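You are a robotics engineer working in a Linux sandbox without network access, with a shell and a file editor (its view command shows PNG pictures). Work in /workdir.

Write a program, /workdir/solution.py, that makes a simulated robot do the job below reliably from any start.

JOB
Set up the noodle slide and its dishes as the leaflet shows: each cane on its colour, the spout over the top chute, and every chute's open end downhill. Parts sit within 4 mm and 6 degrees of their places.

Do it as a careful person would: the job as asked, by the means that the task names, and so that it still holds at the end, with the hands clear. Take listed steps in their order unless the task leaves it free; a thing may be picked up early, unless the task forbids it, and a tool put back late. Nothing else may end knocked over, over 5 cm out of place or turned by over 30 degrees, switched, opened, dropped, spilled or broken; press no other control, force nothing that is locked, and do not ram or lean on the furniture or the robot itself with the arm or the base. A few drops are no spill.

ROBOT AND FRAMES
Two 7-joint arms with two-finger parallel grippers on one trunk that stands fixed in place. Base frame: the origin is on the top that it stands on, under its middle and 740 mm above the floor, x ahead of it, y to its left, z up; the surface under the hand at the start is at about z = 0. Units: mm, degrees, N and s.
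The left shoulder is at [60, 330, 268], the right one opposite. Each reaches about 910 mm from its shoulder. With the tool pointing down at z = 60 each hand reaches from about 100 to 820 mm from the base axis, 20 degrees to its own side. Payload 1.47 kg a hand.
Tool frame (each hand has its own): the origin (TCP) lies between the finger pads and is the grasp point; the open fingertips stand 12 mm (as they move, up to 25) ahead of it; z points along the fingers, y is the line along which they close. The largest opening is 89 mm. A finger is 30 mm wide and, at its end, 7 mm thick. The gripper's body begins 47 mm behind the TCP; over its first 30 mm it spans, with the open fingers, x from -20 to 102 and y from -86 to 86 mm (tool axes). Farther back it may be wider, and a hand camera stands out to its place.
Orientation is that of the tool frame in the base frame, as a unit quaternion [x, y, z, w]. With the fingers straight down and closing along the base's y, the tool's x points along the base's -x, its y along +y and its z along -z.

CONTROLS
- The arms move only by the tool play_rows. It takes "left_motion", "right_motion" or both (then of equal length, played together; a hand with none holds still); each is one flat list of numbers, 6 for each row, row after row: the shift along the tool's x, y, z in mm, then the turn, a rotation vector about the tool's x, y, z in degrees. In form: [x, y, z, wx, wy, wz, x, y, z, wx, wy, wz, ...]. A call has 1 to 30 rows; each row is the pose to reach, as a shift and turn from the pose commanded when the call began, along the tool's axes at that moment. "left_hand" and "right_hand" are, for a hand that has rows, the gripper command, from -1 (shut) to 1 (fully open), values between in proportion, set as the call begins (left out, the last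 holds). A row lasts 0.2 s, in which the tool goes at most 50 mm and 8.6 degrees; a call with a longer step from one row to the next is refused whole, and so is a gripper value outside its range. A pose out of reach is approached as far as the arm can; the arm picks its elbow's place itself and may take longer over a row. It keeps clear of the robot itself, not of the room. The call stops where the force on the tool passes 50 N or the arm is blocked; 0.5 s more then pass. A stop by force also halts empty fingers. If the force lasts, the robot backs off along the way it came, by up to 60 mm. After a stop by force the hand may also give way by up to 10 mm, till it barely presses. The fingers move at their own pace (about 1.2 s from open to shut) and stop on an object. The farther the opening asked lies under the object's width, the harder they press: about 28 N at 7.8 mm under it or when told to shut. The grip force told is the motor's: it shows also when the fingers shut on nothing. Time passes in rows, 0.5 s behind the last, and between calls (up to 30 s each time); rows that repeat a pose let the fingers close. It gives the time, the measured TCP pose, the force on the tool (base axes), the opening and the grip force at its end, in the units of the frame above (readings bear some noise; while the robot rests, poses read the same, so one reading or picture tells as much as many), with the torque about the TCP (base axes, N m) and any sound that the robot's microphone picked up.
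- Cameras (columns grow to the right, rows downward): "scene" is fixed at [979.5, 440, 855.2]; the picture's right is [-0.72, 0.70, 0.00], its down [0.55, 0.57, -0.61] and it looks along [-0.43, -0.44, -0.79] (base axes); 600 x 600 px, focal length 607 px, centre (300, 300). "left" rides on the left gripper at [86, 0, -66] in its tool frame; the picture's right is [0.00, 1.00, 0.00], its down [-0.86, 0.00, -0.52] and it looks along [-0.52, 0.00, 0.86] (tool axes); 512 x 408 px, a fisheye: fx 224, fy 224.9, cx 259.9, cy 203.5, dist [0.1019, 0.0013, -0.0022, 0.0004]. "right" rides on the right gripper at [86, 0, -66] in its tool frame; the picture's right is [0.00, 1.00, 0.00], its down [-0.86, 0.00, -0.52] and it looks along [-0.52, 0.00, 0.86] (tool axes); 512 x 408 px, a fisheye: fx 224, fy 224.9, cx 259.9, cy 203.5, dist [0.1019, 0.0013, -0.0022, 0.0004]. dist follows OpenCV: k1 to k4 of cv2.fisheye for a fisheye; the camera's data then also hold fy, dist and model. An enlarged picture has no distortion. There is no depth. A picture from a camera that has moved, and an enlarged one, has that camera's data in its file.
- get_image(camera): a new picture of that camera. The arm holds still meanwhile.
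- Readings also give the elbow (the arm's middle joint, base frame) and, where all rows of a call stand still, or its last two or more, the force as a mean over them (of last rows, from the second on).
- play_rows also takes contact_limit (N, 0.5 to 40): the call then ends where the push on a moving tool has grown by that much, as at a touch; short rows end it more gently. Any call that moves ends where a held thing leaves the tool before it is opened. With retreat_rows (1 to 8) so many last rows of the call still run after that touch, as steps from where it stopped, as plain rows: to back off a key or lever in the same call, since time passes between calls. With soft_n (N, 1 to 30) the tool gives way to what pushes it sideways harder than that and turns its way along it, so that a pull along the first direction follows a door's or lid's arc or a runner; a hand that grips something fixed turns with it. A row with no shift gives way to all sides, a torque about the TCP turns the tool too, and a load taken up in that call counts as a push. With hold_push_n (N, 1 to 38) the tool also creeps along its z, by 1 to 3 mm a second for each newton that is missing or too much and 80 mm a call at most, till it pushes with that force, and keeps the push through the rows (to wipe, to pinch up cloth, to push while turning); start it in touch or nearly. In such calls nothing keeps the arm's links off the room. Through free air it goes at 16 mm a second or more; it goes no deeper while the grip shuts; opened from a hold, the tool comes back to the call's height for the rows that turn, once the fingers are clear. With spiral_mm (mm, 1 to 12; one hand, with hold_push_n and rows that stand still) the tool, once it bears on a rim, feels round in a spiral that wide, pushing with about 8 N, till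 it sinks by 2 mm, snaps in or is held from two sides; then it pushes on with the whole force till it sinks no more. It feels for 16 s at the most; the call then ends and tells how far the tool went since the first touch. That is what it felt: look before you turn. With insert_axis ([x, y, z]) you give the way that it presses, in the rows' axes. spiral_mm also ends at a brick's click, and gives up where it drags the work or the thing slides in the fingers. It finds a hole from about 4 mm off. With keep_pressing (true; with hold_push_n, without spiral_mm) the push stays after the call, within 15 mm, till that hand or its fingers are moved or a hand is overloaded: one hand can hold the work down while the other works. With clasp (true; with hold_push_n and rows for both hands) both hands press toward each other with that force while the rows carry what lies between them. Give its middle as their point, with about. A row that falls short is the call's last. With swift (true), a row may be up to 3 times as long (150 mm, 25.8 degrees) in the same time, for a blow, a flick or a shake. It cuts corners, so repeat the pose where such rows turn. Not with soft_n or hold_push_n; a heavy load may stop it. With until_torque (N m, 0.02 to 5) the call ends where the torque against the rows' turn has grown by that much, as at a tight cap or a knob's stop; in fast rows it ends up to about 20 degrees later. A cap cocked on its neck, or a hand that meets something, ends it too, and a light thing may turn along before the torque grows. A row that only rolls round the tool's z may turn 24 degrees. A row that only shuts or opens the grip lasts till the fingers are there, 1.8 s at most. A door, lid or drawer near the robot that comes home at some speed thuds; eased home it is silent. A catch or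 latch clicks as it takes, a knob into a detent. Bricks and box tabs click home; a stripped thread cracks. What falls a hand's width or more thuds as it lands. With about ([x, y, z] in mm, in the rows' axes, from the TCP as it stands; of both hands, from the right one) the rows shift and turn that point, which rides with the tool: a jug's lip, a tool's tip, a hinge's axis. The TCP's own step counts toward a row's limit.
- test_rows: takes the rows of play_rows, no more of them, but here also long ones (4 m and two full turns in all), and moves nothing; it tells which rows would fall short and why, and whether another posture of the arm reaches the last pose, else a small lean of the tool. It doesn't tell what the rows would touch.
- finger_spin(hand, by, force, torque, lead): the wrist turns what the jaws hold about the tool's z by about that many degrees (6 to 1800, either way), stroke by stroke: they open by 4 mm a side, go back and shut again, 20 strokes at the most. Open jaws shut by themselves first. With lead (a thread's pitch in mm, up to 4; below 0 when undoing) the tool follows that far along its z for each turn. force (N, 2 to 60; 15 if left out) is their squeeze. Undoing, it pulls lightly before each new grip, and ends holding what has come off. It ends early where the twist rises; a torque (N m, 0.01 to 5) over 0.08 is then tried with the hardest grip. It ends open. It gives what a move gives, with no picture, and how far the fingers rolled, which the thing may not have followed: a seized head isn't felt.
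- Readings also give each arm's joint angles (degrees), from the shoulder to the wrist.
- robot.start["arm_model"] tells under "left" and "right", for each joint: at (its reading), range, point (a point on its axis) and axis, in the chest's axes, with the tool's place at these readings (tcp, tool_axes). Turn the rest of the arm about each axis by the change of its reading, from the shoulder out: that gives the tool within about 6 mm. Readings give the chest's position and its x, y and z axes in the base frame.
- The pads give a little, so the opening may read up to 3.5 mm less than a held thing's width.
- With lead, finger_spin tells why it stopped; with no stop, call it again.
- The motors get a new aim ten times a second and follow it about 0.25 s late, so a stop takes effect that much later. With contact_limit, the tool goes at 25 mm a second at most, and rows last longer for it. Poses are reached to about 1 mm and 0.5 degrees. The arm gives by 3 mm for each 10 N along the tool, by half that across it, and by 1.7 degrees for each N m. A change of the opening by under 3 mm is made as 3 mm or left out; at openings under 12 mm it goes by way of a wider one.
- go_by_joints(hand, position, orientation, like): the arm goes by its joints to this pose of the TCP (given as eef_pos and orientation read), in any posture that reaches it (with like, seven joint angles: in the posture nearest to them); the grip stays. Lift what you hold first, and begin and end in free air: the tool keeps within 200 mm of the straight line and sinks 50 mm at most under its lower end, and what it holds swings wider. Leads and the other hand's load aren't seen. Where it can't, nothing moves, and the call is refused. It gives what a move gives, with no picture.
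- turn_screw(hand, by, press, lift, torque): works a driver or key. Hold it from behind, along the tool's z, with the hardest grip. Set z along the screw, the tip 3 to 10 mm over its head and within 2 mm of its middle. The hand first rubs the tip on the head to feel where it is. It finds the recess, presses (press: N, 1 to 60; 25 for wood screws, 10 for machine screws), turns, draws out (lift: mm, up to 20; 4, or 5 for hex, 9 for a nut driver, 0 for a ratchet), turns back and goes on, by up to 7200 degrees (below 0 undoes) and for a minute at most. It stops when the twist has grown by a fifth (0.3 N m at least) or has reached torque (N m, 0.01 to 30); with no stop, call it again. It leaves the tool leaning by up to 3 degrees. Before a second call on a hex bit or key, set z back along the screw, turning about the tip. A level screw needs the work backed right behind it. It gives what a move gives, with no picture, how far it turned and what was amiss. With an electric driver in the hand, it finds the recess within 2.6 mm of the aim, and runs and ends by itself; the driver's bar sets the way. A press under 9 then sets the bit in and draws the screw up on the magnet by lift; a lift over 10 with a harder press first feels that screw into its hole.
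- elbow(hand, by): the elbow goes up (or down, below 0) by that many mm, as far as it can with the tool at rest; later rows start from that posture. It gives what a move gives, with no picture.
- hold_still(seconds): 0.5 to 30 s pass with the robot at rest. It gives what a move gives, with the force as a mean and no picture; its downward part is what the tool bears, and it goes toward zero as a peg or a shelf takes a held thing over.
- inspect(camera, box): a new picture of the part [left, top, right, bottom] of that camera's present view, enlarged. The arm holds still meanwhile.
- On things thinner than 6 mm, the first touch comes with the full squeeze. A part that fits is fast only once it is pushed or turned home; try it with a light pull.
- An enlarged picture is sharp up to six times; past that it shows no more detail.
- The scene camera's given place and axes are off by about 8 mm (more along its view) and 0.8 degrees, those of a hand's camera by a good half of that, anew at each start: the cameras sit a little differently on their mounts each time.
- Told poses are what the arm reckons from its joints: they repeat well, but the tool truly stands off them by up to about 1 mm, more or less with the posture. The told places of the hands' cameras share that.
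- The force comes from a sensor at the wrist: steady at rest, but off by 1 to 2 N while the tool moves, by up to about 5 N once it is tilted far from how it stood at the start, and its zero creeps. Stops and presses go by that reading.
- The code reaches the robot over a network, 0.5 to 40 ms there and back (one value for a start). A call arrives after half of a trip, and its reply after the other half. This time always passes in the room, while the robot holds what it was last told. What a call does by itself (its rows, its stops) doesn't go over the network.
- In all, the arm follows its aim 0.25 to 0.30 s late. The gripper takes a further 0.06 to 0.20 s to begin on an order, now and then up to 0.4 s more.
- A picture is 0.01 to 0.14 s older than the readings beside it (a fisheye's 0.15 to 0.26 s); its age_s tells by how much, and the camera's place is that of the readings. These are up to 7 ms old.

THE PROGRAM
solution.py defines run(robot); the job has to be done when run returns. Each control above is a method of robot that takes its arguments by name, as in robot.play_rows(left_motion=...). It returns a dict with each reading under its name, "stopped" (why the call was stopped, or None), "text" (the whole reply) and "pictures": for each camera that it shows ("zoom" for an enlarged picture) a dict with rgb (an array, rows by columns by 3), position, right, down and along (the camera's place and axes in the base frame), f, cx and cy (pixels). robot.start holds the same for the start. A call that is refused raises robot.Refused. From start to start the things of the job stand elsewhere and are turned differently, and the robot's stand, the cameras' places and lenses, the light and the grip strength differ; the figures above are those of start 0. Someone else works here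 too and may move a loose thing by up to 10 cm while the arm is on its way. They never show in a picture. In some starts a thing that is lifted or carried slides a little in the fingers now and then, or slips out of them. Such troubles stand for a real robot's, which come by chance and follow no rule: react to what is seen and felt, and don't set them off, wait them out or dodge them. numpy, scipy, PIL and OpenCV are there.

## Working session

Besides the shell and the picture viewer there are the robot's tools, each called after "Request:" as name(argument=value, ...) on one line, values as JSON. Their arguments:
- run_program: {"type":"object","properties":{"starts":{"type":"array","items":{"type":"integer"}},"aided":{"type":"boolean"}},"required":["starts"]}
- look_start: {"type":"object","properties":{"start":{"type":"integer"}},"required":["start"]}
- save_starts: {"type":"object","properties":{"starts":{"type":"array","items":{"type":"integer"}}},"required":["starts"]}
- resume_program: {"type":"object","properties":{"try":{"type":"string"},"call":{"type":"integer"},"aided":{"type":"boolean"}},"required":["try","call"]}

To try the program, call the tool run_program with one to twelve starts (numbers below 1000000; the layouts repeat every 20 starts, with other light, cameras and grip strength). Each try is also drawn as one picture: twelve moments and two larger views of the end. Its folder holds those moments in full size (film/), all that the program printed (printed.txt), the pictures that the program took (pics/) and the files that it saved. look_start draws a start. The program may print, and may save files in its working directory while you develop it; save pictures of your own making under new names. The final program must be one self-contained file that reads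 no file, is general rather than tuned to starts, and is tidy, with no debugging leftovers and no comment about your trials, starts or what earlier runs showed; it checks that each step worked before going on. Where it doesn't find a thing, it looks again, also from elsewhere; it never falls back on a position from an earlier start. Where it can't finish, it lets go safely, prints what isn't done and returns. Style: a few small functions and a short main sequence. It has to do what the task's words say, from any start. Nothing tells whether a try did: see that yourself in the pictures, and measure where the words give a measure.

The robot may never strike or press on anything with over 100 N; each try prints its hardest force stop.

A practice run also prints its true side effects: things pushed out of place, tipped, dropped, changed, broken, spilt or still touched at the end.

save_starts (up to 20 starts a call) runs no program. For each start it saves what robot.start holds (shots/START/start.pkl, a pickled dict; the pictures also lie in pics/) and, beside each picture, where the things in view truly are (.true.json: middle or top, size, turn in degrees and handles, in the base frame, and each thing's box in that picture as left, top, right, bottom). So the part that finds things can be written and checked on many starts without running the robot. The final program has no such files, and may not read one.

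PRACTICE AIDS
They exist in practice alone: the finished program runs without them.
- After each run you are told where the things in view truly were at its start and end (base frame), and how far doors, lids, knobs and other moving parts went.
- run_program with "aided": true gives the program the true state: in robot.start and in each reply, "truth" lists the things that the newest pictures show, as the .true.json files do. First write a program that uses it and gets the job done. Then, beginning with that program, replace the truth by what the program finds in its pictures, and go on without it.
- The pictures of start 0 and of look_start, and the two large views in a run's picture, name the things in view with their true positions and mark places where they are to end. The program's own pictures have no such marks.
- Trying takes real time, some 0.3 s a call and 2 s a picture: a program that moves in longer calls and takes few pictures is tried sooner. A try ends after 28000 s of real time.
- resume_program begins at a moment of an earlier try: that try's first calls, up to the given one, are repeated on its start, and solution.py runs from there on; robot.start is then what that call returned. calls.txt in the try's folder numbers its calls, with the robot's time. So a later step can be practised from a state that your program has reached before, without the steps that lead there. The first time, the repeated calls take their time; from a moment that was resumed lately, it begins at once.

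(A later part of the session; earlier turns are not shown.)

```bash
        if tilt >= 30:
            corner_bite = (7 - 15.5 * np.cos(np.radians(tilt))) / np.sin(np.radians(tilt))
            bites += [(down, corner_bite) for down in (25, 45, length / 2)]
        for (down, bite), lean in itertools.product(bites, {tilt, -tilt}):
            tip = along_z(-down) @ pitch(180 + lean) @ along_z(bite)
            x, _, z = apply(inv(tip), grid(0, 0, np.arange(-length, 0))).T
            contact = ((abs(x) < 15) & (z < 0)).sum()
            if contact >= min(length, 15 if width < 10 else 9) and z.min() > -55:
                for play, cost in ((11, 0), (5, 0.5)) if width < 70 else ((4.4, 0),):
                    cost += 60 / np.clip(contact, 8, 12 + length / 3) + tilt / 6 * (width < 10)
                    found.append(Grasp(end @ tip @ along_z(-finger_reach(width)), width, round(width + 2 * play), cost))
    return [grasp for grasp in found if fits_jaws(kind, grasp, grasp.pose)]


def fits_jaws(kind, grasp, tool):
    """Whether the hand, at this pose in a part's frame, is clear of the rest of the part."""
    points = apply(inv(tool), SHAPES[kind].surface[:, :3])
    beside = points[(abs(points[:, 1]) > grasp.width / 2 + 2.5) | (points[:, 2] < -40)]
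    return clearance([hand_shape(grasp.width), hand_shape(grasp.opening), CAMERA_SHAPE], [np.eye(4)], beside) > 2


def effort(arm, tools):
    """What speaks against these poses of the tool, whatever stands about."""
    tilt = angle_between(tools[..., :3, 2], -UP)
    x, y, z = np.moveaxis(tools[..., :3, :] @ (0, 0, -WRIST_DEPTH, 1) - arm.shoulder, -1, 0)
    across = np.degrees(np.arctan2(-arm.side * y, x))
    cost = arm.strain(tools) + (np.clip([tilt / 30, (across - 35) / 15, (-z - 70) / 40], 0, None) ** 2).sum(0)
    return np.where(tilt < 81, cost, np.inf)


def crowding(arm, tool, grasp, cloud):
    """A cost for the lack of room that the arm has at this pose and on its way there."""
    shapes = hand_shape(grasp.opening), CAMERA_SHAPE, hand_shape(grasp.width)
    room = lowest = min(Thing("hand", tool, shape).bottom for shape in shapes)
    if room > 2.5:
        near = cloud[norm(cloud - apply(tool, -150 * UP), axis=1) < 230]
        room = min(room, clearance(shapes, [tool], near))
    if room > 2.5:
        ways = [tool @ BACK_OFF, *(along_z(lift) @ tool @ BACK_OFF for lift in (50, 100)),
                *(along_z(lift) @ tool for lift in (30, 80))]
        limbs = norm(cloud[cloud[:, 2] > 50][::8, None] - arm.limbs(tool), axis=2).min() - 55
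        room = min(room, limbs / 2, clearance(shapes[:2], ways, near))
    return (30 / min(room, 12) - 2.5 + max(20 - lowest, 0) / 8) if room > 2.5 else np.inf


class Stances:
    """An arm's poses at a thing, for each grasp and each turn about the thing's axis, and their costs so far."""

    def __init__(self, arm, thing, at, level, cloud):
        """Among the turns is one with the jaws level for a thing at the pose level."""
        self.arm, self.thing, self.at, self.cloud, self.checked = arm, thing, at, cloud, set()
        first = np.degrees(np.arctan2(level[2, 1], level[2, 0]))
        angles = (0, 180) if thing.kind == "chute" else first + np.arange(0, 360, 15)
        self.tools = at @ [spin(angle) for angle in angles] @ [[grasp.pose] for grasp in grasps(thing.kind)]
        self.costs = effort(arm, self.tools)

    def shun(self, tools):
        for tool in tools:
            change = self.tools - tool
            self.costs += (norm(change[..., :3], axis=(2, 3)) < 0.6) * (2 + 3 * (norm(change[..., 3], axis=2) < 15))

    def check(self, index, turn):
        """Adds the cost of crowding to a pose; tells whether it had that already."""
        if (index, turn) in self.checked:
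            return True
        self.checked.add((index, turn))
        kind, tool, grasp = self.thing.kind, self.tools[index, turn], grasps(self.thing.kind)[index]
        cost = crowding(self.arm, tool, grasp, self.cloud)
        fits = kind not in KEYED or (cost < np.inf and fits_jaws(kind, grasp, inv(self.at) @ tool))
        self.costs[index, turn] += cost if fits else np.inf
        return False


def handlings(arms, choices, seats, things, shunned):
    """Pairs of stances, at a part and at a seat."""
    for arm, thing in itertools.product(arms, choices):
        cloud = cloud_of(other for other in things if other is not thing)
        targets = [Stances(arm, seat, seat.pose, (seat if seat.any_turn else thing).pose, cloud) for seat in seats]
        for end in either_way_up(thing.shape.middle[2])[:1 + ("cane" in thing.kind)]:
            source = Stances(arm, thing, thing.pose @ end, thing.pose @ end, cloud)
            source.shun(shunned)
            yield from ((source, target) for target in targets)


def easiest(source, target, index):
    """The least cost so far of a grasp, and its turns at the source and the target."""
    here, there = source.costs[index], target.costs[index]
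    start, end = (here.argmin(), there.argmin()) if target.thing.any_turn else [(here + there).argmin()] * 2
    return here[start] + there[end] + target.thing.cost + grasps(source.thing.kind)[index].cost, start, end


def choose_plan(arms, choices, seats, things, shunned):
    """The easiest way to bring one of the choices to one of the seats, or None. Shunned poses have failed before."""
    pairs = list(handlings(arms, choices, seats, things, shunned))
    queue = sorted((easiest(*pair, index), number, index) for number, pair in enumerate(pairs)
                   for index in np.flatnonzero(pair[0].costs.min(1) + pair[1].costs.min(1) < BUDGET))
    while queue and queue[0][0][0] < BUDGET:
        (_, start, end), number, index = heapq.heappop(queue)
        source, target = pairs[number]
        if not (source.check(index, start) and target.check(index, end)):
            heapq.heappush(queue, (easiest(source, target, index), number, index))
            continue
        plan = Plan(source.arm, source.thing, source.at, grasps(source.thing.kind)[index],
                    source.tools[index, start], target.thing, target.tools[index, end])
        shapes = hand_shape(plan.grasp.width), CAMERA_SHAPE, plan.thing.shape.moved(inv(plan.source) @ plan.at)
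        if route(plan.arm, plan.source, along_z(plan.seat.depth + HOVER) @ plan.target, shapes, source.cloud):
            return plan
    return None
E
cat > src/f_table.py <<'E'


# ---------------------------------------------------------------- what is on the table

SURE, LIKELY, DOUBTFUL = 0.65, 0.52, 0.36
MIDDLE = np.array([550.0, -40.0, 0.0])
SIDES = {"dish tray": np.array([470.0, -350.0, 0.0]), "cane tray": np.array([470.0, 270.0, 0.0])}


def attitudes(kind, fallen):
    """Turns in which a part may rest: as it is laid out, or after a fall."""
    if not fallen:
        tilts = [(0, 0), (37, 0), (90, 0)] if kind == "spout" else [(0, 0)]
    elif kind == "chute":
        tilts = itertools.product((0, 35, 70, 95, 135, 180), (-20, 0, 20))
    else:
        tilts = itertools.product(range(0, 91, 15) if "cane" in kind else range(0, 181, 30), [0])
    step = (1100 if fallen else 650) / SHAPES[kind].radius
    return [spin(yaw) @ pose(turn=(slope, 0, 0)) @ pitch(tilt) @ spin(90) for tilt, slope in tilts
            for yaw in spaced(0, 360, step if kind in KEYED else step / (abs(np.sin(np.radians(tilt))) + 1e-3))]


def sight(model, yaws, views, centre, half_width, depth=0):
    """The best match for a big, level thing near centre, or None; it may seem up to depth off the table."""
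    spots = centre * (1, 1, 0) + grid(*[spaced(-half_width, half_width, 5)] * 2, 0)
    things = distinct(guesses(model, [spin(yaw) for yaw in yaws], views, spots), 5)
    for thing in things:
        home_in(thing, views, [], (4, 4, 0.6 * depth, 0.03 * depth, 0.03 * depth, 2))
        fit([thing], views, {thing: (9, 9, depth, 0.05 * depth, 0.05 * depth, 2)}, [])
    rated = {thing: match(thing, views, [])[0] for thing in things}
    return max((thing for thing in things if rated[thing] > 0.42), key=rated.get, default=None)


class Table:
    """What is known to stand on the table: the base with its filled seats, the fixed things and the loose parts."""

    def __init__(self, rig):
        self.rig, self.base, self.fixed = rig, None, {}
        self.seats = [Seat(kind, seat, depth, kind not in KEYED) for kind, seat, depth in STEPS]
        self.built, self.loose, self.hints = [], [], []

    @property
    def things(self):
        return [thing for thing in (self.base, *self.fixed.values()) if thing] + self.built + self.loose

    @property
    def empty(self):
        return [seat for seat in self.seats if seat not in self.built]

    @property
    def missing(self):
        return Counter(seat.kind for seat in self.empty) - Counter(thing.kind for thing in self.loose)

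    def add(self, thing):
        """Notes a part as built if it sits in its seat, else as loose."""
        if "cane" in thing.kind and thing.lean > 90:
            thing.pose = thing.pose @ either_way_up(thing.shape.middle[2])[1]
        seat = next((seat for seat in self.empty if seat.holds(thing)), None)
        (self.built if seat else self.loose).append(seat or thing)

    def remove(self, thing):
        self.built, self.loose = ([known for known in group if known is not thing] for group in (self.built, self.loose))

    def go(self, arm, end):
        """Takes the hand to end: an empty one high over everything, a loaded one low."""
        shapes = [hand_shape(round(arm.opening)), CAMERA_SHAPE]
        shapes += [arm.load.shape.moved(arm.load.pose)] if arm.load else []
        cloud = cloud_of(self.things) if self.base else np.empty((0, 3))
        corners = route(arm, arm.pose, end, shapes, cloud, 0 if arm.load else HEADROOM)
        if not corners:
            raise Setback(f"the {arm.name} hand has no clear way")
        arm.travel(corners)

    def park(self, but=None):
        for arm in self.rig.arms.values():
            if arm is not but and gap(arm.pose, arm.park) > 20:
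                self.go(arm, arm.park)

    def circle(self, centre, radius, angles, lean=0.35, arm=None):
        """Views of a place by a hand's camera, from these sides."""
        arm = arm or min(self.rig.arms.values(), key=lambda a: norm(a.shoulder - centre))
        self.park(but=arm)
        views = []
        for angle, roll in zip(angles, itertools.cycle((50, 150, 240, 150))):
            self.go(arm, arm.viewpoint(centre, lean * spin(angle * arm.side)[:2, 0], roll))
            arm.grip(OPEN)
            views += self.rig.look(ball(centre, radius), arm.name)
        return views

    def look_round(self, centre, radius, angles=(180, 80, -30)):
        self.park()
        return self.rig.look(ball(centre + 30 * UP, radius + 30), "scene") + self.circle(centre, radius, angles)

    def find_base(self):
        for by_hand, centre in itertools.product((False, True), (MIDDLE, *SIDES.values())):
            views = self.circle(centre, 260, [180]) if by_hand else self.rig.look(ball(centre, 260), "scene")
            base = sight(Thing("base"), range(0, 360, 4), views, centre, 150, 20)
            if base:
                return base
        raise Setback("the base is not to be seen")

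    def calibrate(self):
        """Finds the base, and from it how each camera truly sits and how it renders colours."""
        base = self.find_base()
        yaw, centre = as_row(base.pose)[5], base.middle * (1, 1, 0)
        views = self.rig.look(ball(centre, 200), "scene")
        views += [view for arm in self.rig.arms.values() for view in self.circle(centre, 175, (180, 90, 0), arm=arm)]
        sighted = {view: sight(base, [yaw], [view], centre, 60, 20) for view in views}
        marks = grid((-100, 0, 100), (-80, 0, 80), BOARD_TOP)
        pixels = {view: view.project(apply(thing.pose, marks)) for view, thing in sighted.items() if thing}
        if len({view.camera for view in pixels}) < 3:
            raise Setback("a camera does not show the base")
        play = {camera.mount: (6, 6, 15, 0.7, 0.7, 0.7) for camera in self.rig.cameras.values()}

        def misfit(values):
            base.pose = pose(centre + (*values[:2], 0)) @ spin(yaw + values[2])
            for mount, row in zip(play, values[3:].reshape(3, 6) * list(play.values())):
                mount.pose = pose(row[:3], row[3:])
            return np.r_[np.ravel([v.project(apply(base.pose, marks)) - seen for v, seen in pixels.items()]), values[3:]]

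        misfit(least_squares(misfit, np.zeros(21)).x)
        play.update({view.offset: (0.5, 0.5, 0.5, 0.1, 0.1, 0.1) for view in views[1:]})
        fit([base], pixels, {base: (5, 5, 0, 0, 0, 2), **play}, [], (2, 2, 1.5, 1, 1))
        rings = apply(base.pose, np.vstack([(x, y, BOARD_TOP + 6) + (RING_BORE[kind] + 2) * radials(20, 4)
                                            for kind in RINGS for x, y in RINGS[kind]]))
        for view in pixels:
            view.camera.cream = np.median(tints(view.sample(view.project(rings)[None])[0]), 0)
        self.set_base(base.pose)

    def set_base(self, at):
        self.base = Thing("base", at)
        for seat, step in zip(self.seats, STEPS):
            seat.pose = at @ step.seat
        for thing in self.loose:
            self.remove(thing)
            self.add(thing)

    def find_leaflet(self):
        self.park()
        behind = self.base.middle * (0.4, 1, 1)
        views = self.rig.look(ball(behind + 100 * UP, 400), "scene")
        views += [view for arm in self.rig.arms.values()
                  for view in self.circle(behind + (50, 150 * arm.side, 0), 260, [50], 0.6, arm)]
        leaflet = sight(Thing("leaflet"), np.arange(-30, 31, 1.5), views, behind, 220, 20)
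        if not leaflet:
            raise Setback("the leaflet is not to be seen")
        return leaflet

    def survey(self):
        self.park()
        self.calibrate()
        self.fixed["leaflet"] = self.find_leaflet()
        for tray, side in SIDES.items():
            views = self.look_round(side, 260)
            self.fixed[tray] = sight(Thing(tray), np.arange(-30, 31, 1.5), views, side, 150)
            self.search(views, side, 290, fallen=False)

    def study(self, thing):
        """Looks closely at a thing from several sides, and tells whether it is there."""
        angles, lean = ((0, 90, 180, 270), 0.7) if thing.lean > 15 else ((130, 0), 0.45)
        views = self.circle(thing.middle, thing.shape.radius + 20, angles, lean)
        views += self.rig.look(ball(thing.middle, thing.shape.radius + 20), "scene")
        return pin_down(thing, views, self.things) > LIKELY

    def spots(self, centre, radius, fallen):
        """Where round centre a part may rest; one that has fallen may lie on top of anything."""
        spots = centre * (1, 1, 0) + grid(*[spaced(-radius, radius, 7 if fallen else 5)] * 2, 3)
        if fallen:
            cloud = cloud_of([self.base, *self.built, *self.loose])
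            above = np.vstack([spots + height * UP for height in range(7, 210, 7)])
            spots = np.vstack([spots, above[(KDTree(cloud).query(above, distance_upper_bound=25)[0] < 25) | (above[:, 2] < 22)]])
        return spots[spots[:, 0] > 170]

    def search(self, views, centre, radius, fallen):
        """Looks in the views for the missing parts round centre."""
        spots = self.spots(centre, radius, fallen)
        for keyed in (False, True):
            found = []
            for kind, count in self.missing.items():
                if (kind in KEYED) == keyed or (keyed and not fallen):
                    guessed = guesses(Thing(kind), attitudes(kind, fallen), views, spots, self.things)
                    if fallen:
                        guessed = [(home_in(thing, views, self.things, (5, 5, 5, *thing.shape.turns(8).clip(0, 15))), thing)
                                   for thing in distinct(guessed, 20, self.things)]
                    found += distinct(guessed, count + 3, self.things)
            for thing in sorted(found, key=lambda thing: -pin_down(thing, views, self.things)):
                if self.missing[thing.kind] and not thing.clashes(self.things) and self.confirm(thing, views):
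                    self.add(thing)

    def confirm(self, thing, views):
        score, shown = match(thing, views, self.things)
        return (score > SURE and shown > 2.5 and thing.lean < 15) or (score > 0.47 and self.study(thing))

    def complete(self):
        """Searches till no part is missing: near where one was lost, then all over the table from other sides."""
        rounds = [(hint * (1, 1, 0), 150, (180, 80, -30)) for hint in self.hints]
        near = self.hints[0] if self.hints else MIDDLE
        rounds += [(place, 220, (120, 20, -100)) for place in sorted(grid((350, 600), (-400, -40, 320), 0),
                                                                    key=lambda place: norm(place - near))]
        for centre, radius, angles in rounds:
            if self.missing:
                self.search(self.look_round(centre, radius + 30, angles), centre, radius, fallen=True)
        self.hints = []

    def recheck(self, thing):
        """Looks whether a part is still about where it was."""
        self.remove(thing)
        seen = thing.copy()
        if self.study(seen):
            self.add(seen)
        else:
            self.hints.append(thing.middle)

    def follow_base(self, views):
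        """Finds the base again, with all that is built on it; it slides easily."""
        into = inv(self.base.pose)
        whole = Thing("base", self.base.pose, Shape(
            [solid.moved(into @ thing.pose) for thing in (self.base, *self.built) for solid in thing.shape.solids], 3.5))
        home_in(whole, views, self.loose, (2, 2, 0, 0, 0, 1), (2, 1))
        fit([whole], views, {whole: (3, 3, 0, 0, 0, 1)}, self.loose)
        if match(whole, views, self.loose)[0] < DOUBTFUL:
            views = self.look_round(whole.middle, 260)
            whole = sight(whole, as_row(whole.pose)[5] + np.arange(-45, 46, 3), views, whole.middle, 140)
        if not whole:
            raise Setback("the base is not to be seen")
        self.set_base(whole.pose)

    def watch(self):
        """Checks that everything is still where it was, and finds what is not."""
        self.park()
        views = self.rig.look(ball(self.base.middle + 70 * UP, 210), "scene")
        self.follow_base(views)
        views += [view for side in SIDES.values() if any(norm(thing.middle - side) < 320 for thing in self.loose)
                  for view in self.rig.look(ball(side + 30 * UP, 290), "scene")]
        for thing in self.built + self.loose:
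            score, shown = match(thing, views, self.things)
            if shown > 0.4 and score < DOUBTFUL:
                self.recheck(thing)
        self.complete()

    def review(self):
        """Measures each built part once more, from several sides."""
        views = self.look_round(self.base.middle + 40 * UP, 190)
        fit([self.base, *self.built], views, {view.offset: (1.5, 1.5, 1, 0.15, 0.15, 0.15) for view in views}, self.things)
        for seat in self.built:
            seen = seat.copy()
            score = pin_down(seen, views, [thing for thing in self.things if thing is not seat])
            if score < LIKELY or not seat.holds(seen):
                self.recheck(seat)

    def align(self, thing, views, slack=3):
        """Fits a part and the views together, so that it is known against what it is to sit on."""
        play = {view.offset: (1.5, 1.5, 1, 0.15, 0.15, 0.15) for view in views}
        others = [*self.things, thing]
        on_base = self.base.shape.distance(apply(inv(self.base.pose), [thing.middle * (1, 1, 0)]))[0] < 1
        anchors = [self.base, *self.built] if on_base else [self.fixed[tray] for tray in SIDES if self.fixed[tray]]
        anchors = [anchor for anchor in anchors if anchor.kind != "basket"]
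        fit(anchors, views, play, others, (3, 2, 1.5))
        score = pin_down(thing, views, others, slack, alikes=False)
        fit([*anchors, thing], views, {thing: (2, 2, 2, 1.5, 1.5, 3), **play}, others, (1.5, 1, 0.8, 0.6))
        in_place = not on_base or sum(evidence(anchor, views, others) for anchor in anchors) > 0
        return max(score, match(thing, views, others)[0]) if in_place else 0
E
cat > src/g_steps.py <<'E'


# ---------------------------------------------------------------- the steps

def rests(table, thing, tilt, cost):
    """Free places on the trays where a part can be stood or laid, at this tilt, for a new grasp."""
    others = [other for other in table.things if other is not thing]
    if thing.kind in SOCKETS and not tilt:
        tray = table.fixed[TRAYS[thing.kind]]
        seats = [Seat(thing.kind, tray.pose @ socket @ spin(angle), PIN_LENGTH, thing.kind == "spout", cost)
                 for socket in SOCKETS[thing.kind] for angle in (0, 180) if tray]
        cloud = cloud_of(other for other in others if other is not tray)
        yield from (seat for seat in seats if clearance([seat.shape], [seat.pose], cloud) > 5)
        return
    cloud = cloud_of(others)
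    low, tall = (KDTree(cloud[cloud[:, 2] > height, :2]) for height in (TRAY_TOP + 1, 25))
    trays = filter(None, map(table.fixed.get, SIDES))
    for tray, x, yaw in itertools.product(trays, (-100, 0, 100), range(90, 271, 45) if tilt else [0]):
        attitude = spin(yaw) @ pitch(tilt) @ spin(90)
        spots = apply(tray.pose, grid(spaced(x - 45, x + 45, 10), spaced(-100, 100, 10), TRAY_TOP))
        outlines = (spots[:, None] + thing.resting(attitude, 0 * UP).points[:60])[..., :2]
        floor, room = (tree.query(outlines)[0].min(1) for tree in (low, tall))
        best = (floor.clip(0, 15) + room.clip(0, 150) / 15 - 30 * (norm((spots - thing.middle)[:, :2], axis=1) < 50)).argmax()
        if room[best] > 25 and (floor[best] > 6 or tilt):
            at = thing.resting(attitude, spots[best]).pose
            yield Seat(thing.kind, at, 36 if tilt else 10, cost=cost + 4 * (floor[best] <= 6))


def options(table, seat):
    """Parts and where they might go next, best first.

    A part that can't go straight to its seat is stood or laid down in the open; so is one that is in the way.
    """
    def aside(thing):
        return [thing], [*rests(table, thing, 0, 0), *rests(table, thing, 40 if thing.kind == "lid" else 85, 8)]

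    def distance(thing, other):
        return other.shape.distance(apply(inv(other.pose), thing.points[:100] * (1, 1, 0))).min()

    strays = [thing for thing in table.loose if distance(thing, table.base) <= 0]
    yield from (aside(thing) for thing in strays if thing.kind != seat.kind)
    parts = [thing for thing in table.loose if thing.kind == seat.kind]
    fallen = [thing for thing in parts if thing.lean > 15 or thing in strays]
    for thing in fallen:
        seats = [seat, *rests(table, thing, 0, 6)]
        seats += [Seat(seat.kind, seat.pose, seat.depth, cost=4)] if seat.kind == "spout" and thing.lean > 15 else []
        yield [thing], seats
        yield aside(thing)
    yield parts, [seat]
    for part in parts:
        near = sorted(table.loose, key=lambda thing: norm(thing.middle - part.middle))
        yield from (aside(thing) for thing in near if norm(thing.middle - part.middle) < 170 and thing not in fallen)


def plan_move(table, seat, shunned):
    for choices, seats in options(table, seat):
        plan = choose_plan(table.rig.arms.values(), choices, seats, table.things, shunned)
        if plan:
            return plan
    raise Setback("it is not to be found" if table.missing[seat.kind] else "no hand can take it")


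def sighted(table, plan, *camera_names):
    """The pose in which the hand, close to the part, sees it; None if it is not about where the plan has it."""
    seen = plan.thing.copy(plan.at)
    views = table.rig.look(seen.around(25), *camera_names)
    score = pin_down(seen, views, [thing for thing in table.things if thing is not plan.thing], 3, alikes=False)
    at = seen.pose if seen.kind in KEYED else nearest_turn(seen.pose, plan.at)
    source = at @ inv(plan.at) @ plan.source
    return at if score > DOUBTFUL and is_near(source, plan.source, 7, 12) else None


def pick(table, plan):
    arm, thing, grasp = plan.arm, plan.thing, plan.grasp
    table.park(but=arm)
    arm.grip(grasp.opening)
    table.go(arm, plan.source @ BACK_OFF)
    at = sighted(table, plan, arm.name, "scene")
    if at is None:
        table.recheck(thing)
        raise Setback("it was not where it had been seen")
    source = at @ inv(plan.at) @ plan.source
    arm.slide(source @ BACK_OFF)
    between_fingers = arm.slide(source, 5, contact_limit=4) and sighted(table, plan, arm.name) is not None
    if between_fingers:
        arm.grip(0)
    if not between_fingers or not max(grasp.width - 5, 1) < arm.opening < grasp.width + 3:
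        let_go(arm, grasp)
        table.recheck(thing)
        raise Setback("the fingers did not get hold of it")
    table.remove(thing)
    arm.load, arm.load_width = thing.copy(inv(source) @ at), arm.opening
    arm.slide(along_z(24) @ arm.pose, 6)


def line_up(table, arm, seat):
    """Brings the part in the hand over its seat by sight; gives the pose of the tool that seats it."""
    for slack in (3, 6, 9, 3, 3):
        held = arm.load.copy(arm.pose @ arm.load.pose)
        if table.align(held, table.rig.look(held.around(45), arm.name, "scene"), slack) < DOUBTFUL:
            continue
        arm.load.pose = inv(arm.pose) @ held.pose
        target = seat.goal(held.pose) @ inv(arm.load.pose)
        hover = along_z(seat.depth + HOVER) @ target
        if is_near(hover, arm.pose, 4, 3.5):
            return target
        arm.slide(hover)
    raise Setback("it can't be lined up with its seat")


def hook_in(arm, target):
    """Sets the basin's far edge against the inside of its ring and levels it there; held by its wall, it would tip."""
    goal = target @ arm.load.pose
    away = unit((goal - target)[:3, 3] * (1, 1, 0))
    edge = goal[:3, 3] + RING_BORE["basin"] * away
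    over, *inside = (pose(edge + out * away + height * UP, tilt * np.cross(UP, away)) @ pose(-edge) @ target
                     for out, height, tilt in ((-4, 10, 6), (-4, 6, 6), (-3, 3, 6), (-1, 2.5, 6), (1, 2, 6),
                                               (1.3, 2, 4.5), (1.3, 2, 3), (1.3, 2, 1.5), (1, 2, 0), (0, 2, 0)))
    arm.slide(over)
    arm.follow(inside, contact_limit=12)


def sink(arm, seat, target):
    """Lowers the part till it touches, and tells whether it went into its seat; if not, lifts it off again."""
    arm.slide(along_z(seat.depth + 4) @ target)
    if seat.kind == "basin":
        hook_in(arm, target)
    touched = not arm.slide(along_z(-7) @ target, 1.5, contact_limit=6)
    if touched and arm.pose[2, 3] - target[2, 3] < seat.depth / 2:
        return True
    arm.slide(along_z(seat.depth + 4) @ target, 5)
    return False


def insert(table, plan):
    """Carries the part to its seat and feels for it, in ever wider circles round where it is seen."""
    arm, seat, hover = plan.arm, plan.seat, along_z(plan.seat.depth + HOVER)
    table.go(arm, hover @ plan.target)
    for radius in np.array([1, 2, 3]) * (0.7 if seat.depth < PIN_LENGTH else 1.5):
        target = line_up(table, arm, seat)
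        shifts = [0 * UP] + [radius * spin(angle)[:3, 0] for angle in (0, 120, 240, 60, 180, 300)]
        if any(sink(arm, seat, pose(shift) @ target) for shift in shifts):
            return
        arm.slide(hover @ target)
    raise Setback("it does not go into its seat")


def let_go(arm, grasp):
    """Opens the fingers and draws them back; gives the part that they held."""
    thing = arm.load and arm.load.copy(arm.pose @ arm.load.pose)
    arm.load = None
    arm.grip(grasp.opening)
    arm.slide(arm.pose @ BACK_OFF, 12)
    return thing


def put_back(table, plan):
    """Sets the part down where it came from or, failing that, where the hand is."""
    arm = plan.arm
    with suppress(Setback):
        table.go(arm, along_z(24) @ nearest_turn(plan.at, plan.source @ arm.load.pose) @ inv(arm.load.pose))
    if arm.load:
        height = arm.load.copy(arm.pose @ arm.load.pose).bottom
        arm.slide(along_z(-height - 3) @ arm.pose, 2, contact_limit=6)
        table.recheck(let_go(arm, plan.grasp))


def advance(table, seat, shunned):
    """Makes one move towards filling the seat, and checks where the part has ended up."""
    plan = plan_move(table, seat, shunned)
    shunned.append(plan.source)
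    try:
        pick(table, plan)
        insert(table, plan)
    except Setback:
        table.hints.append(plan.arm.pose[:3, 3])
        if plan.arm.load:
            put_back(table, plan)
        raise
    thing = let_go(plan.arm, plan.grasp)
    seen = thing.copy()
    if table.align(seen, table.rig.look(seen.around(35), plan.arm.name, "scene")) > DOUBTFUL and seat.holds(seen):
        table.add(seen)
    else:
        table.recheck(thing)


def attempt(what, action, *arguments, tries=1):
    """Tells whether the action worked at one of these tries."""
    for _ in range(tries):
        try:
            action(*arguments)
            return True
        except Setback as setback:
            print(f"{what}: {setback}")
    return False


def build(table):
    """Fills the seats in the leaflet's order, till all are seen to be filled or one has used up its tries."""
    tries, shunned = Counter(), defaultdict(list)
    while attempt("looking round", table.watch, tries=3):
        if not table.empty:
            attempt("last look", table.review, tries=3)
        seat = next(iter(table.empty), None)
        if not seat or tries[seat] == 12:
            return
        tries[seat] += 1
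        attempt(seat.kind, advance, table, seat, shunned[seat])


def run(robot):
    table = Table(Rig(robot))
    if attempt("survey", table.survey, tries=4):
        build(table)
    attempt("parking", table.park, tries=3)
    print("Not done: " + ", ".join(seat.kind for seat in table.empty) if table.empty else "The noodle slide is set up.")
E
./py - <<'E'
from ed import rep
rep('a','from collections import Counter, namedtuple\n','from collections import Counter, defaultdict, namedtuple\nfrom contextlib import suppress\n','def __init__(self, kind, at, shape=None):','def __init__(self, kind, at=np.eye(4), shape=None):')
rep('c',', known=(), promising=0.3)',', known=())','promise < promising','promise < 0.3')
rep('dev/off.py',"        s.built,s.loose,s.args=","        s.built,s.loose,s.args=",
("        T=Table(Rig(R));T.built",None),'''        T=Table(Rig(R));T.rig.cameras=s.cams
        for t in s.things:
            if t.kind=='base':T.set_base(t.pose)
            elif t.kind=='leaflet' or 'tray' in t.kind:T.fixed[t.kind]=t
            else:T.add(t)
        return T
def _row(M): return np.r_[M[:3,3],np.degrees(np.arcsin(M[:2,2].clip(-1,1)))].round()
def pstr(p,T):
    cl=cloud_of(t for t in T.things if t is not p.thing)
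    return f'{p.thing.kind} {p.arm.name} w{p.grasp.width}/{p.grasp.opening} c{p.grasp.cost:.1f} {_row(p.source)} r{p.arm.roll(p.source):.0f} -> {_row(p.target)} r{p.arm.roll(p.target):.0f} seat c{p.seat.cost} lean {p.seat.lean:.0f} '+' '.join('e%.1f c%.1f'%(effort(p.arm,x),crowding(p.arm,x,p.grasp,cl)) for x in(p.source,p.target))
''')
E
cat > tmp/t3.py <<'E'
from off import *
class R: start=pickle.load(open('shots/0/start.pkl','rb'))
print({k:Counter(g.width for g in grasps(k)).most_common() for k in HOLDS})
for s in map(int,sys.argv[1:]):
    T=Table(Rig(R));tr=truth(s);T.set_base(tr[0].pose);T.fixed={'leaflet':Thing('leaflet',pose((320,-40,4))),'dish tray':Thing('dish tray',pose((555,-315,0))),'cane tray':Thing('cane tray',pose((555,275,0)))};T.loose=tr[1:]+[Thing('white cane',pose((440,-230,6))),Thing('spout',pose((300,-320,21))@spin(200+50*s)@pitch(90)@spin(71))]
    t1=time.time()
    for st in T.seats:
        t0=time.time()
        try:p=plan_move(T,st,[])
        except Setback as e: print(s,st.kind,e);break
        cl=cloud_of(t for t in T.things if t is not p.thing)
        if len(sys.argv)==2 or p.seat is not st or sum(effort(p.arm,x)+crowding(p.arm,x,p.grasp,cl) for x in(p.source,p.target))>5: print(s,'%.1fs'%(time.time()-t0),pstr(p,T))
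        T.remove(p.thing);T.built.append(st)
    print(s,'total %.0f'%(time.time()-t1))
E
./py tmp/t3.py 0
```

```text
{'basin': [(6, 10)], 'basket': [(80, 256)], 'cup': [(46, 612)], 'pot': [(38, 572)], 'lid': [(40, 452), (14, 4)], 'spout': [(42, 606)], 'chute': [(40, 164), (20, 56)], 'yellow cane': [(24, 310)], 'blue cane': [(24, 310)], 'red cane': [(24, 310)], 'white cane': [(24, 302)]}
0 0.4s basin right w6/28 c4.0 [ 664. -283.   49.   -0.   -0.] r152 -> [ 456. -136.   59.   -0.   -0.] r198 seat c0 lean 0 e0.0 c0.0 e0.0 c0.0
0 25.8s basket right w80/89 c2.9 [ 602. -401.   37.    0.   -0.] r68 -> [ 595. -350.   37.   -0.   -0.] r163 seat c0 lean 0 e0.0 c0.0 e0.0 c0.0
0 1.0s cup right w46/68 c2.2 [ 545. -235.   46.   -0.   -0.] r176 -> [509. -17.  56.  -0.  -0.] r192 seat c0 lean 0 e0.0 c0.0 e0.0 c0.0
0 0.8s cup right w46/68 c2.2 [ 501. -321.   46.   -0.   -0.] r140 -> [576. -45.  56.  -0.  -0.] r201 seat c0 lean 0 e0.0 c0.0 e0.0 c0.0
0 8.4s pot right w38/60 c4.0 [ 495. -389.   45.    0.    0.] r278 -> [440.  -1.  55.  -0.   0.] r273 seat c0 lean 0 e0.0 c0.0 e0.2 c0.5
0 1.2s lid right w14/36 c5.5 [ 421. -398.   46.   -0.   -0.] r164 -> [440.  -1.  81.  -0.  -0.] r213 seat c0 lean 0 e0.0 c0.0 e0.2 c1.2
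0 5.3s yellow cane left w24/46 c3.0 [481. 188.  60.  10.   2.] r212 -> [ 601. -124.   70.    4.   -9.] r151 seat c0 lean 0 e0.1 c0.0 e0.2 c0.0
0 5.1s yellow cane left w24/46 c2.3 [381. 247.  48.  -7.   7.] r152 -> [ 526. -117.   64.  -10.    1.] r215 seat c0 lean 0 e0.1 c0.0 e0.5 c0.8
0 2.3s chute left w40/50 c4.2 [675. 275.  54.   0.   0.] r95 -> [ 562. -121.  101.   -0.    0.] r215 seat c0 lean 0 e0.0 c1.2 e0.3 c0.0
0 0.4s blue cane left w24/46 c1.6 [435. 129.  82.   0.   0.] r62 -> [642.   2.  98.   0.   0.] r82 seat c0 lean 0 e0.0 c0.0 e0.0 c0.0
0 1.1s blue cane left w24/46 c1.6 [475. 294.  87.   0.  10.] r279 -> [632. -76.  97.  -1. -10.] r116 seat c0 lean 0 e0.1 c0.0 e0.3 c0.0
0 2.3s chute left w40/50 c4.2 [607. 272.  56.   0.  10.] r280 -> [637. -35. 148.  -1. -10.] r113 seat c0 lean 0 e0.1 c1.2 e0.2 c0.0
0 0.4s red cane left w24/46 c1.6 [430. 335. 133.  -0.  -0.] r194 -> [514.  43. 143.  -0.   0.] r130 seat c0 lean 0 e0.0 c0.0 e0.0 c0.0
0 0.7s red cane left w24/46 c1.6 [475. 375. 133.  -0.  -0.] r189 -> [593.  33. 143.  -0.   0.] r202 seat c0 lean 0 e0.0 c0.0 e0.0 c0.0
0 0.4s chute left w40/62 c3.8 [539. 275.  62.  -0.  -0.] r277 -> [554.  38. 199.  -0.   0.] r204 seat c0 lean 0 e0.0 c0.0 e0.0 c0.0
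0 0.7s white cane right w24/46 c1.6 [ 440. -230.  173.   -0.    0.] r270 -> [437.  52. 183.  -0.   0.] r232 seat c0 lean 0 e0.0 c0.0 e0.5 c0.1
0 3.4s spout right w42/64 c3.8 [ 263. -355.   26.   11.   73.] r304 -> [ 444. -345.   54.   13.   57.] r69 seat c6 lean 0 e15.4 cinf e4.3 c0.0
0 total 60
```

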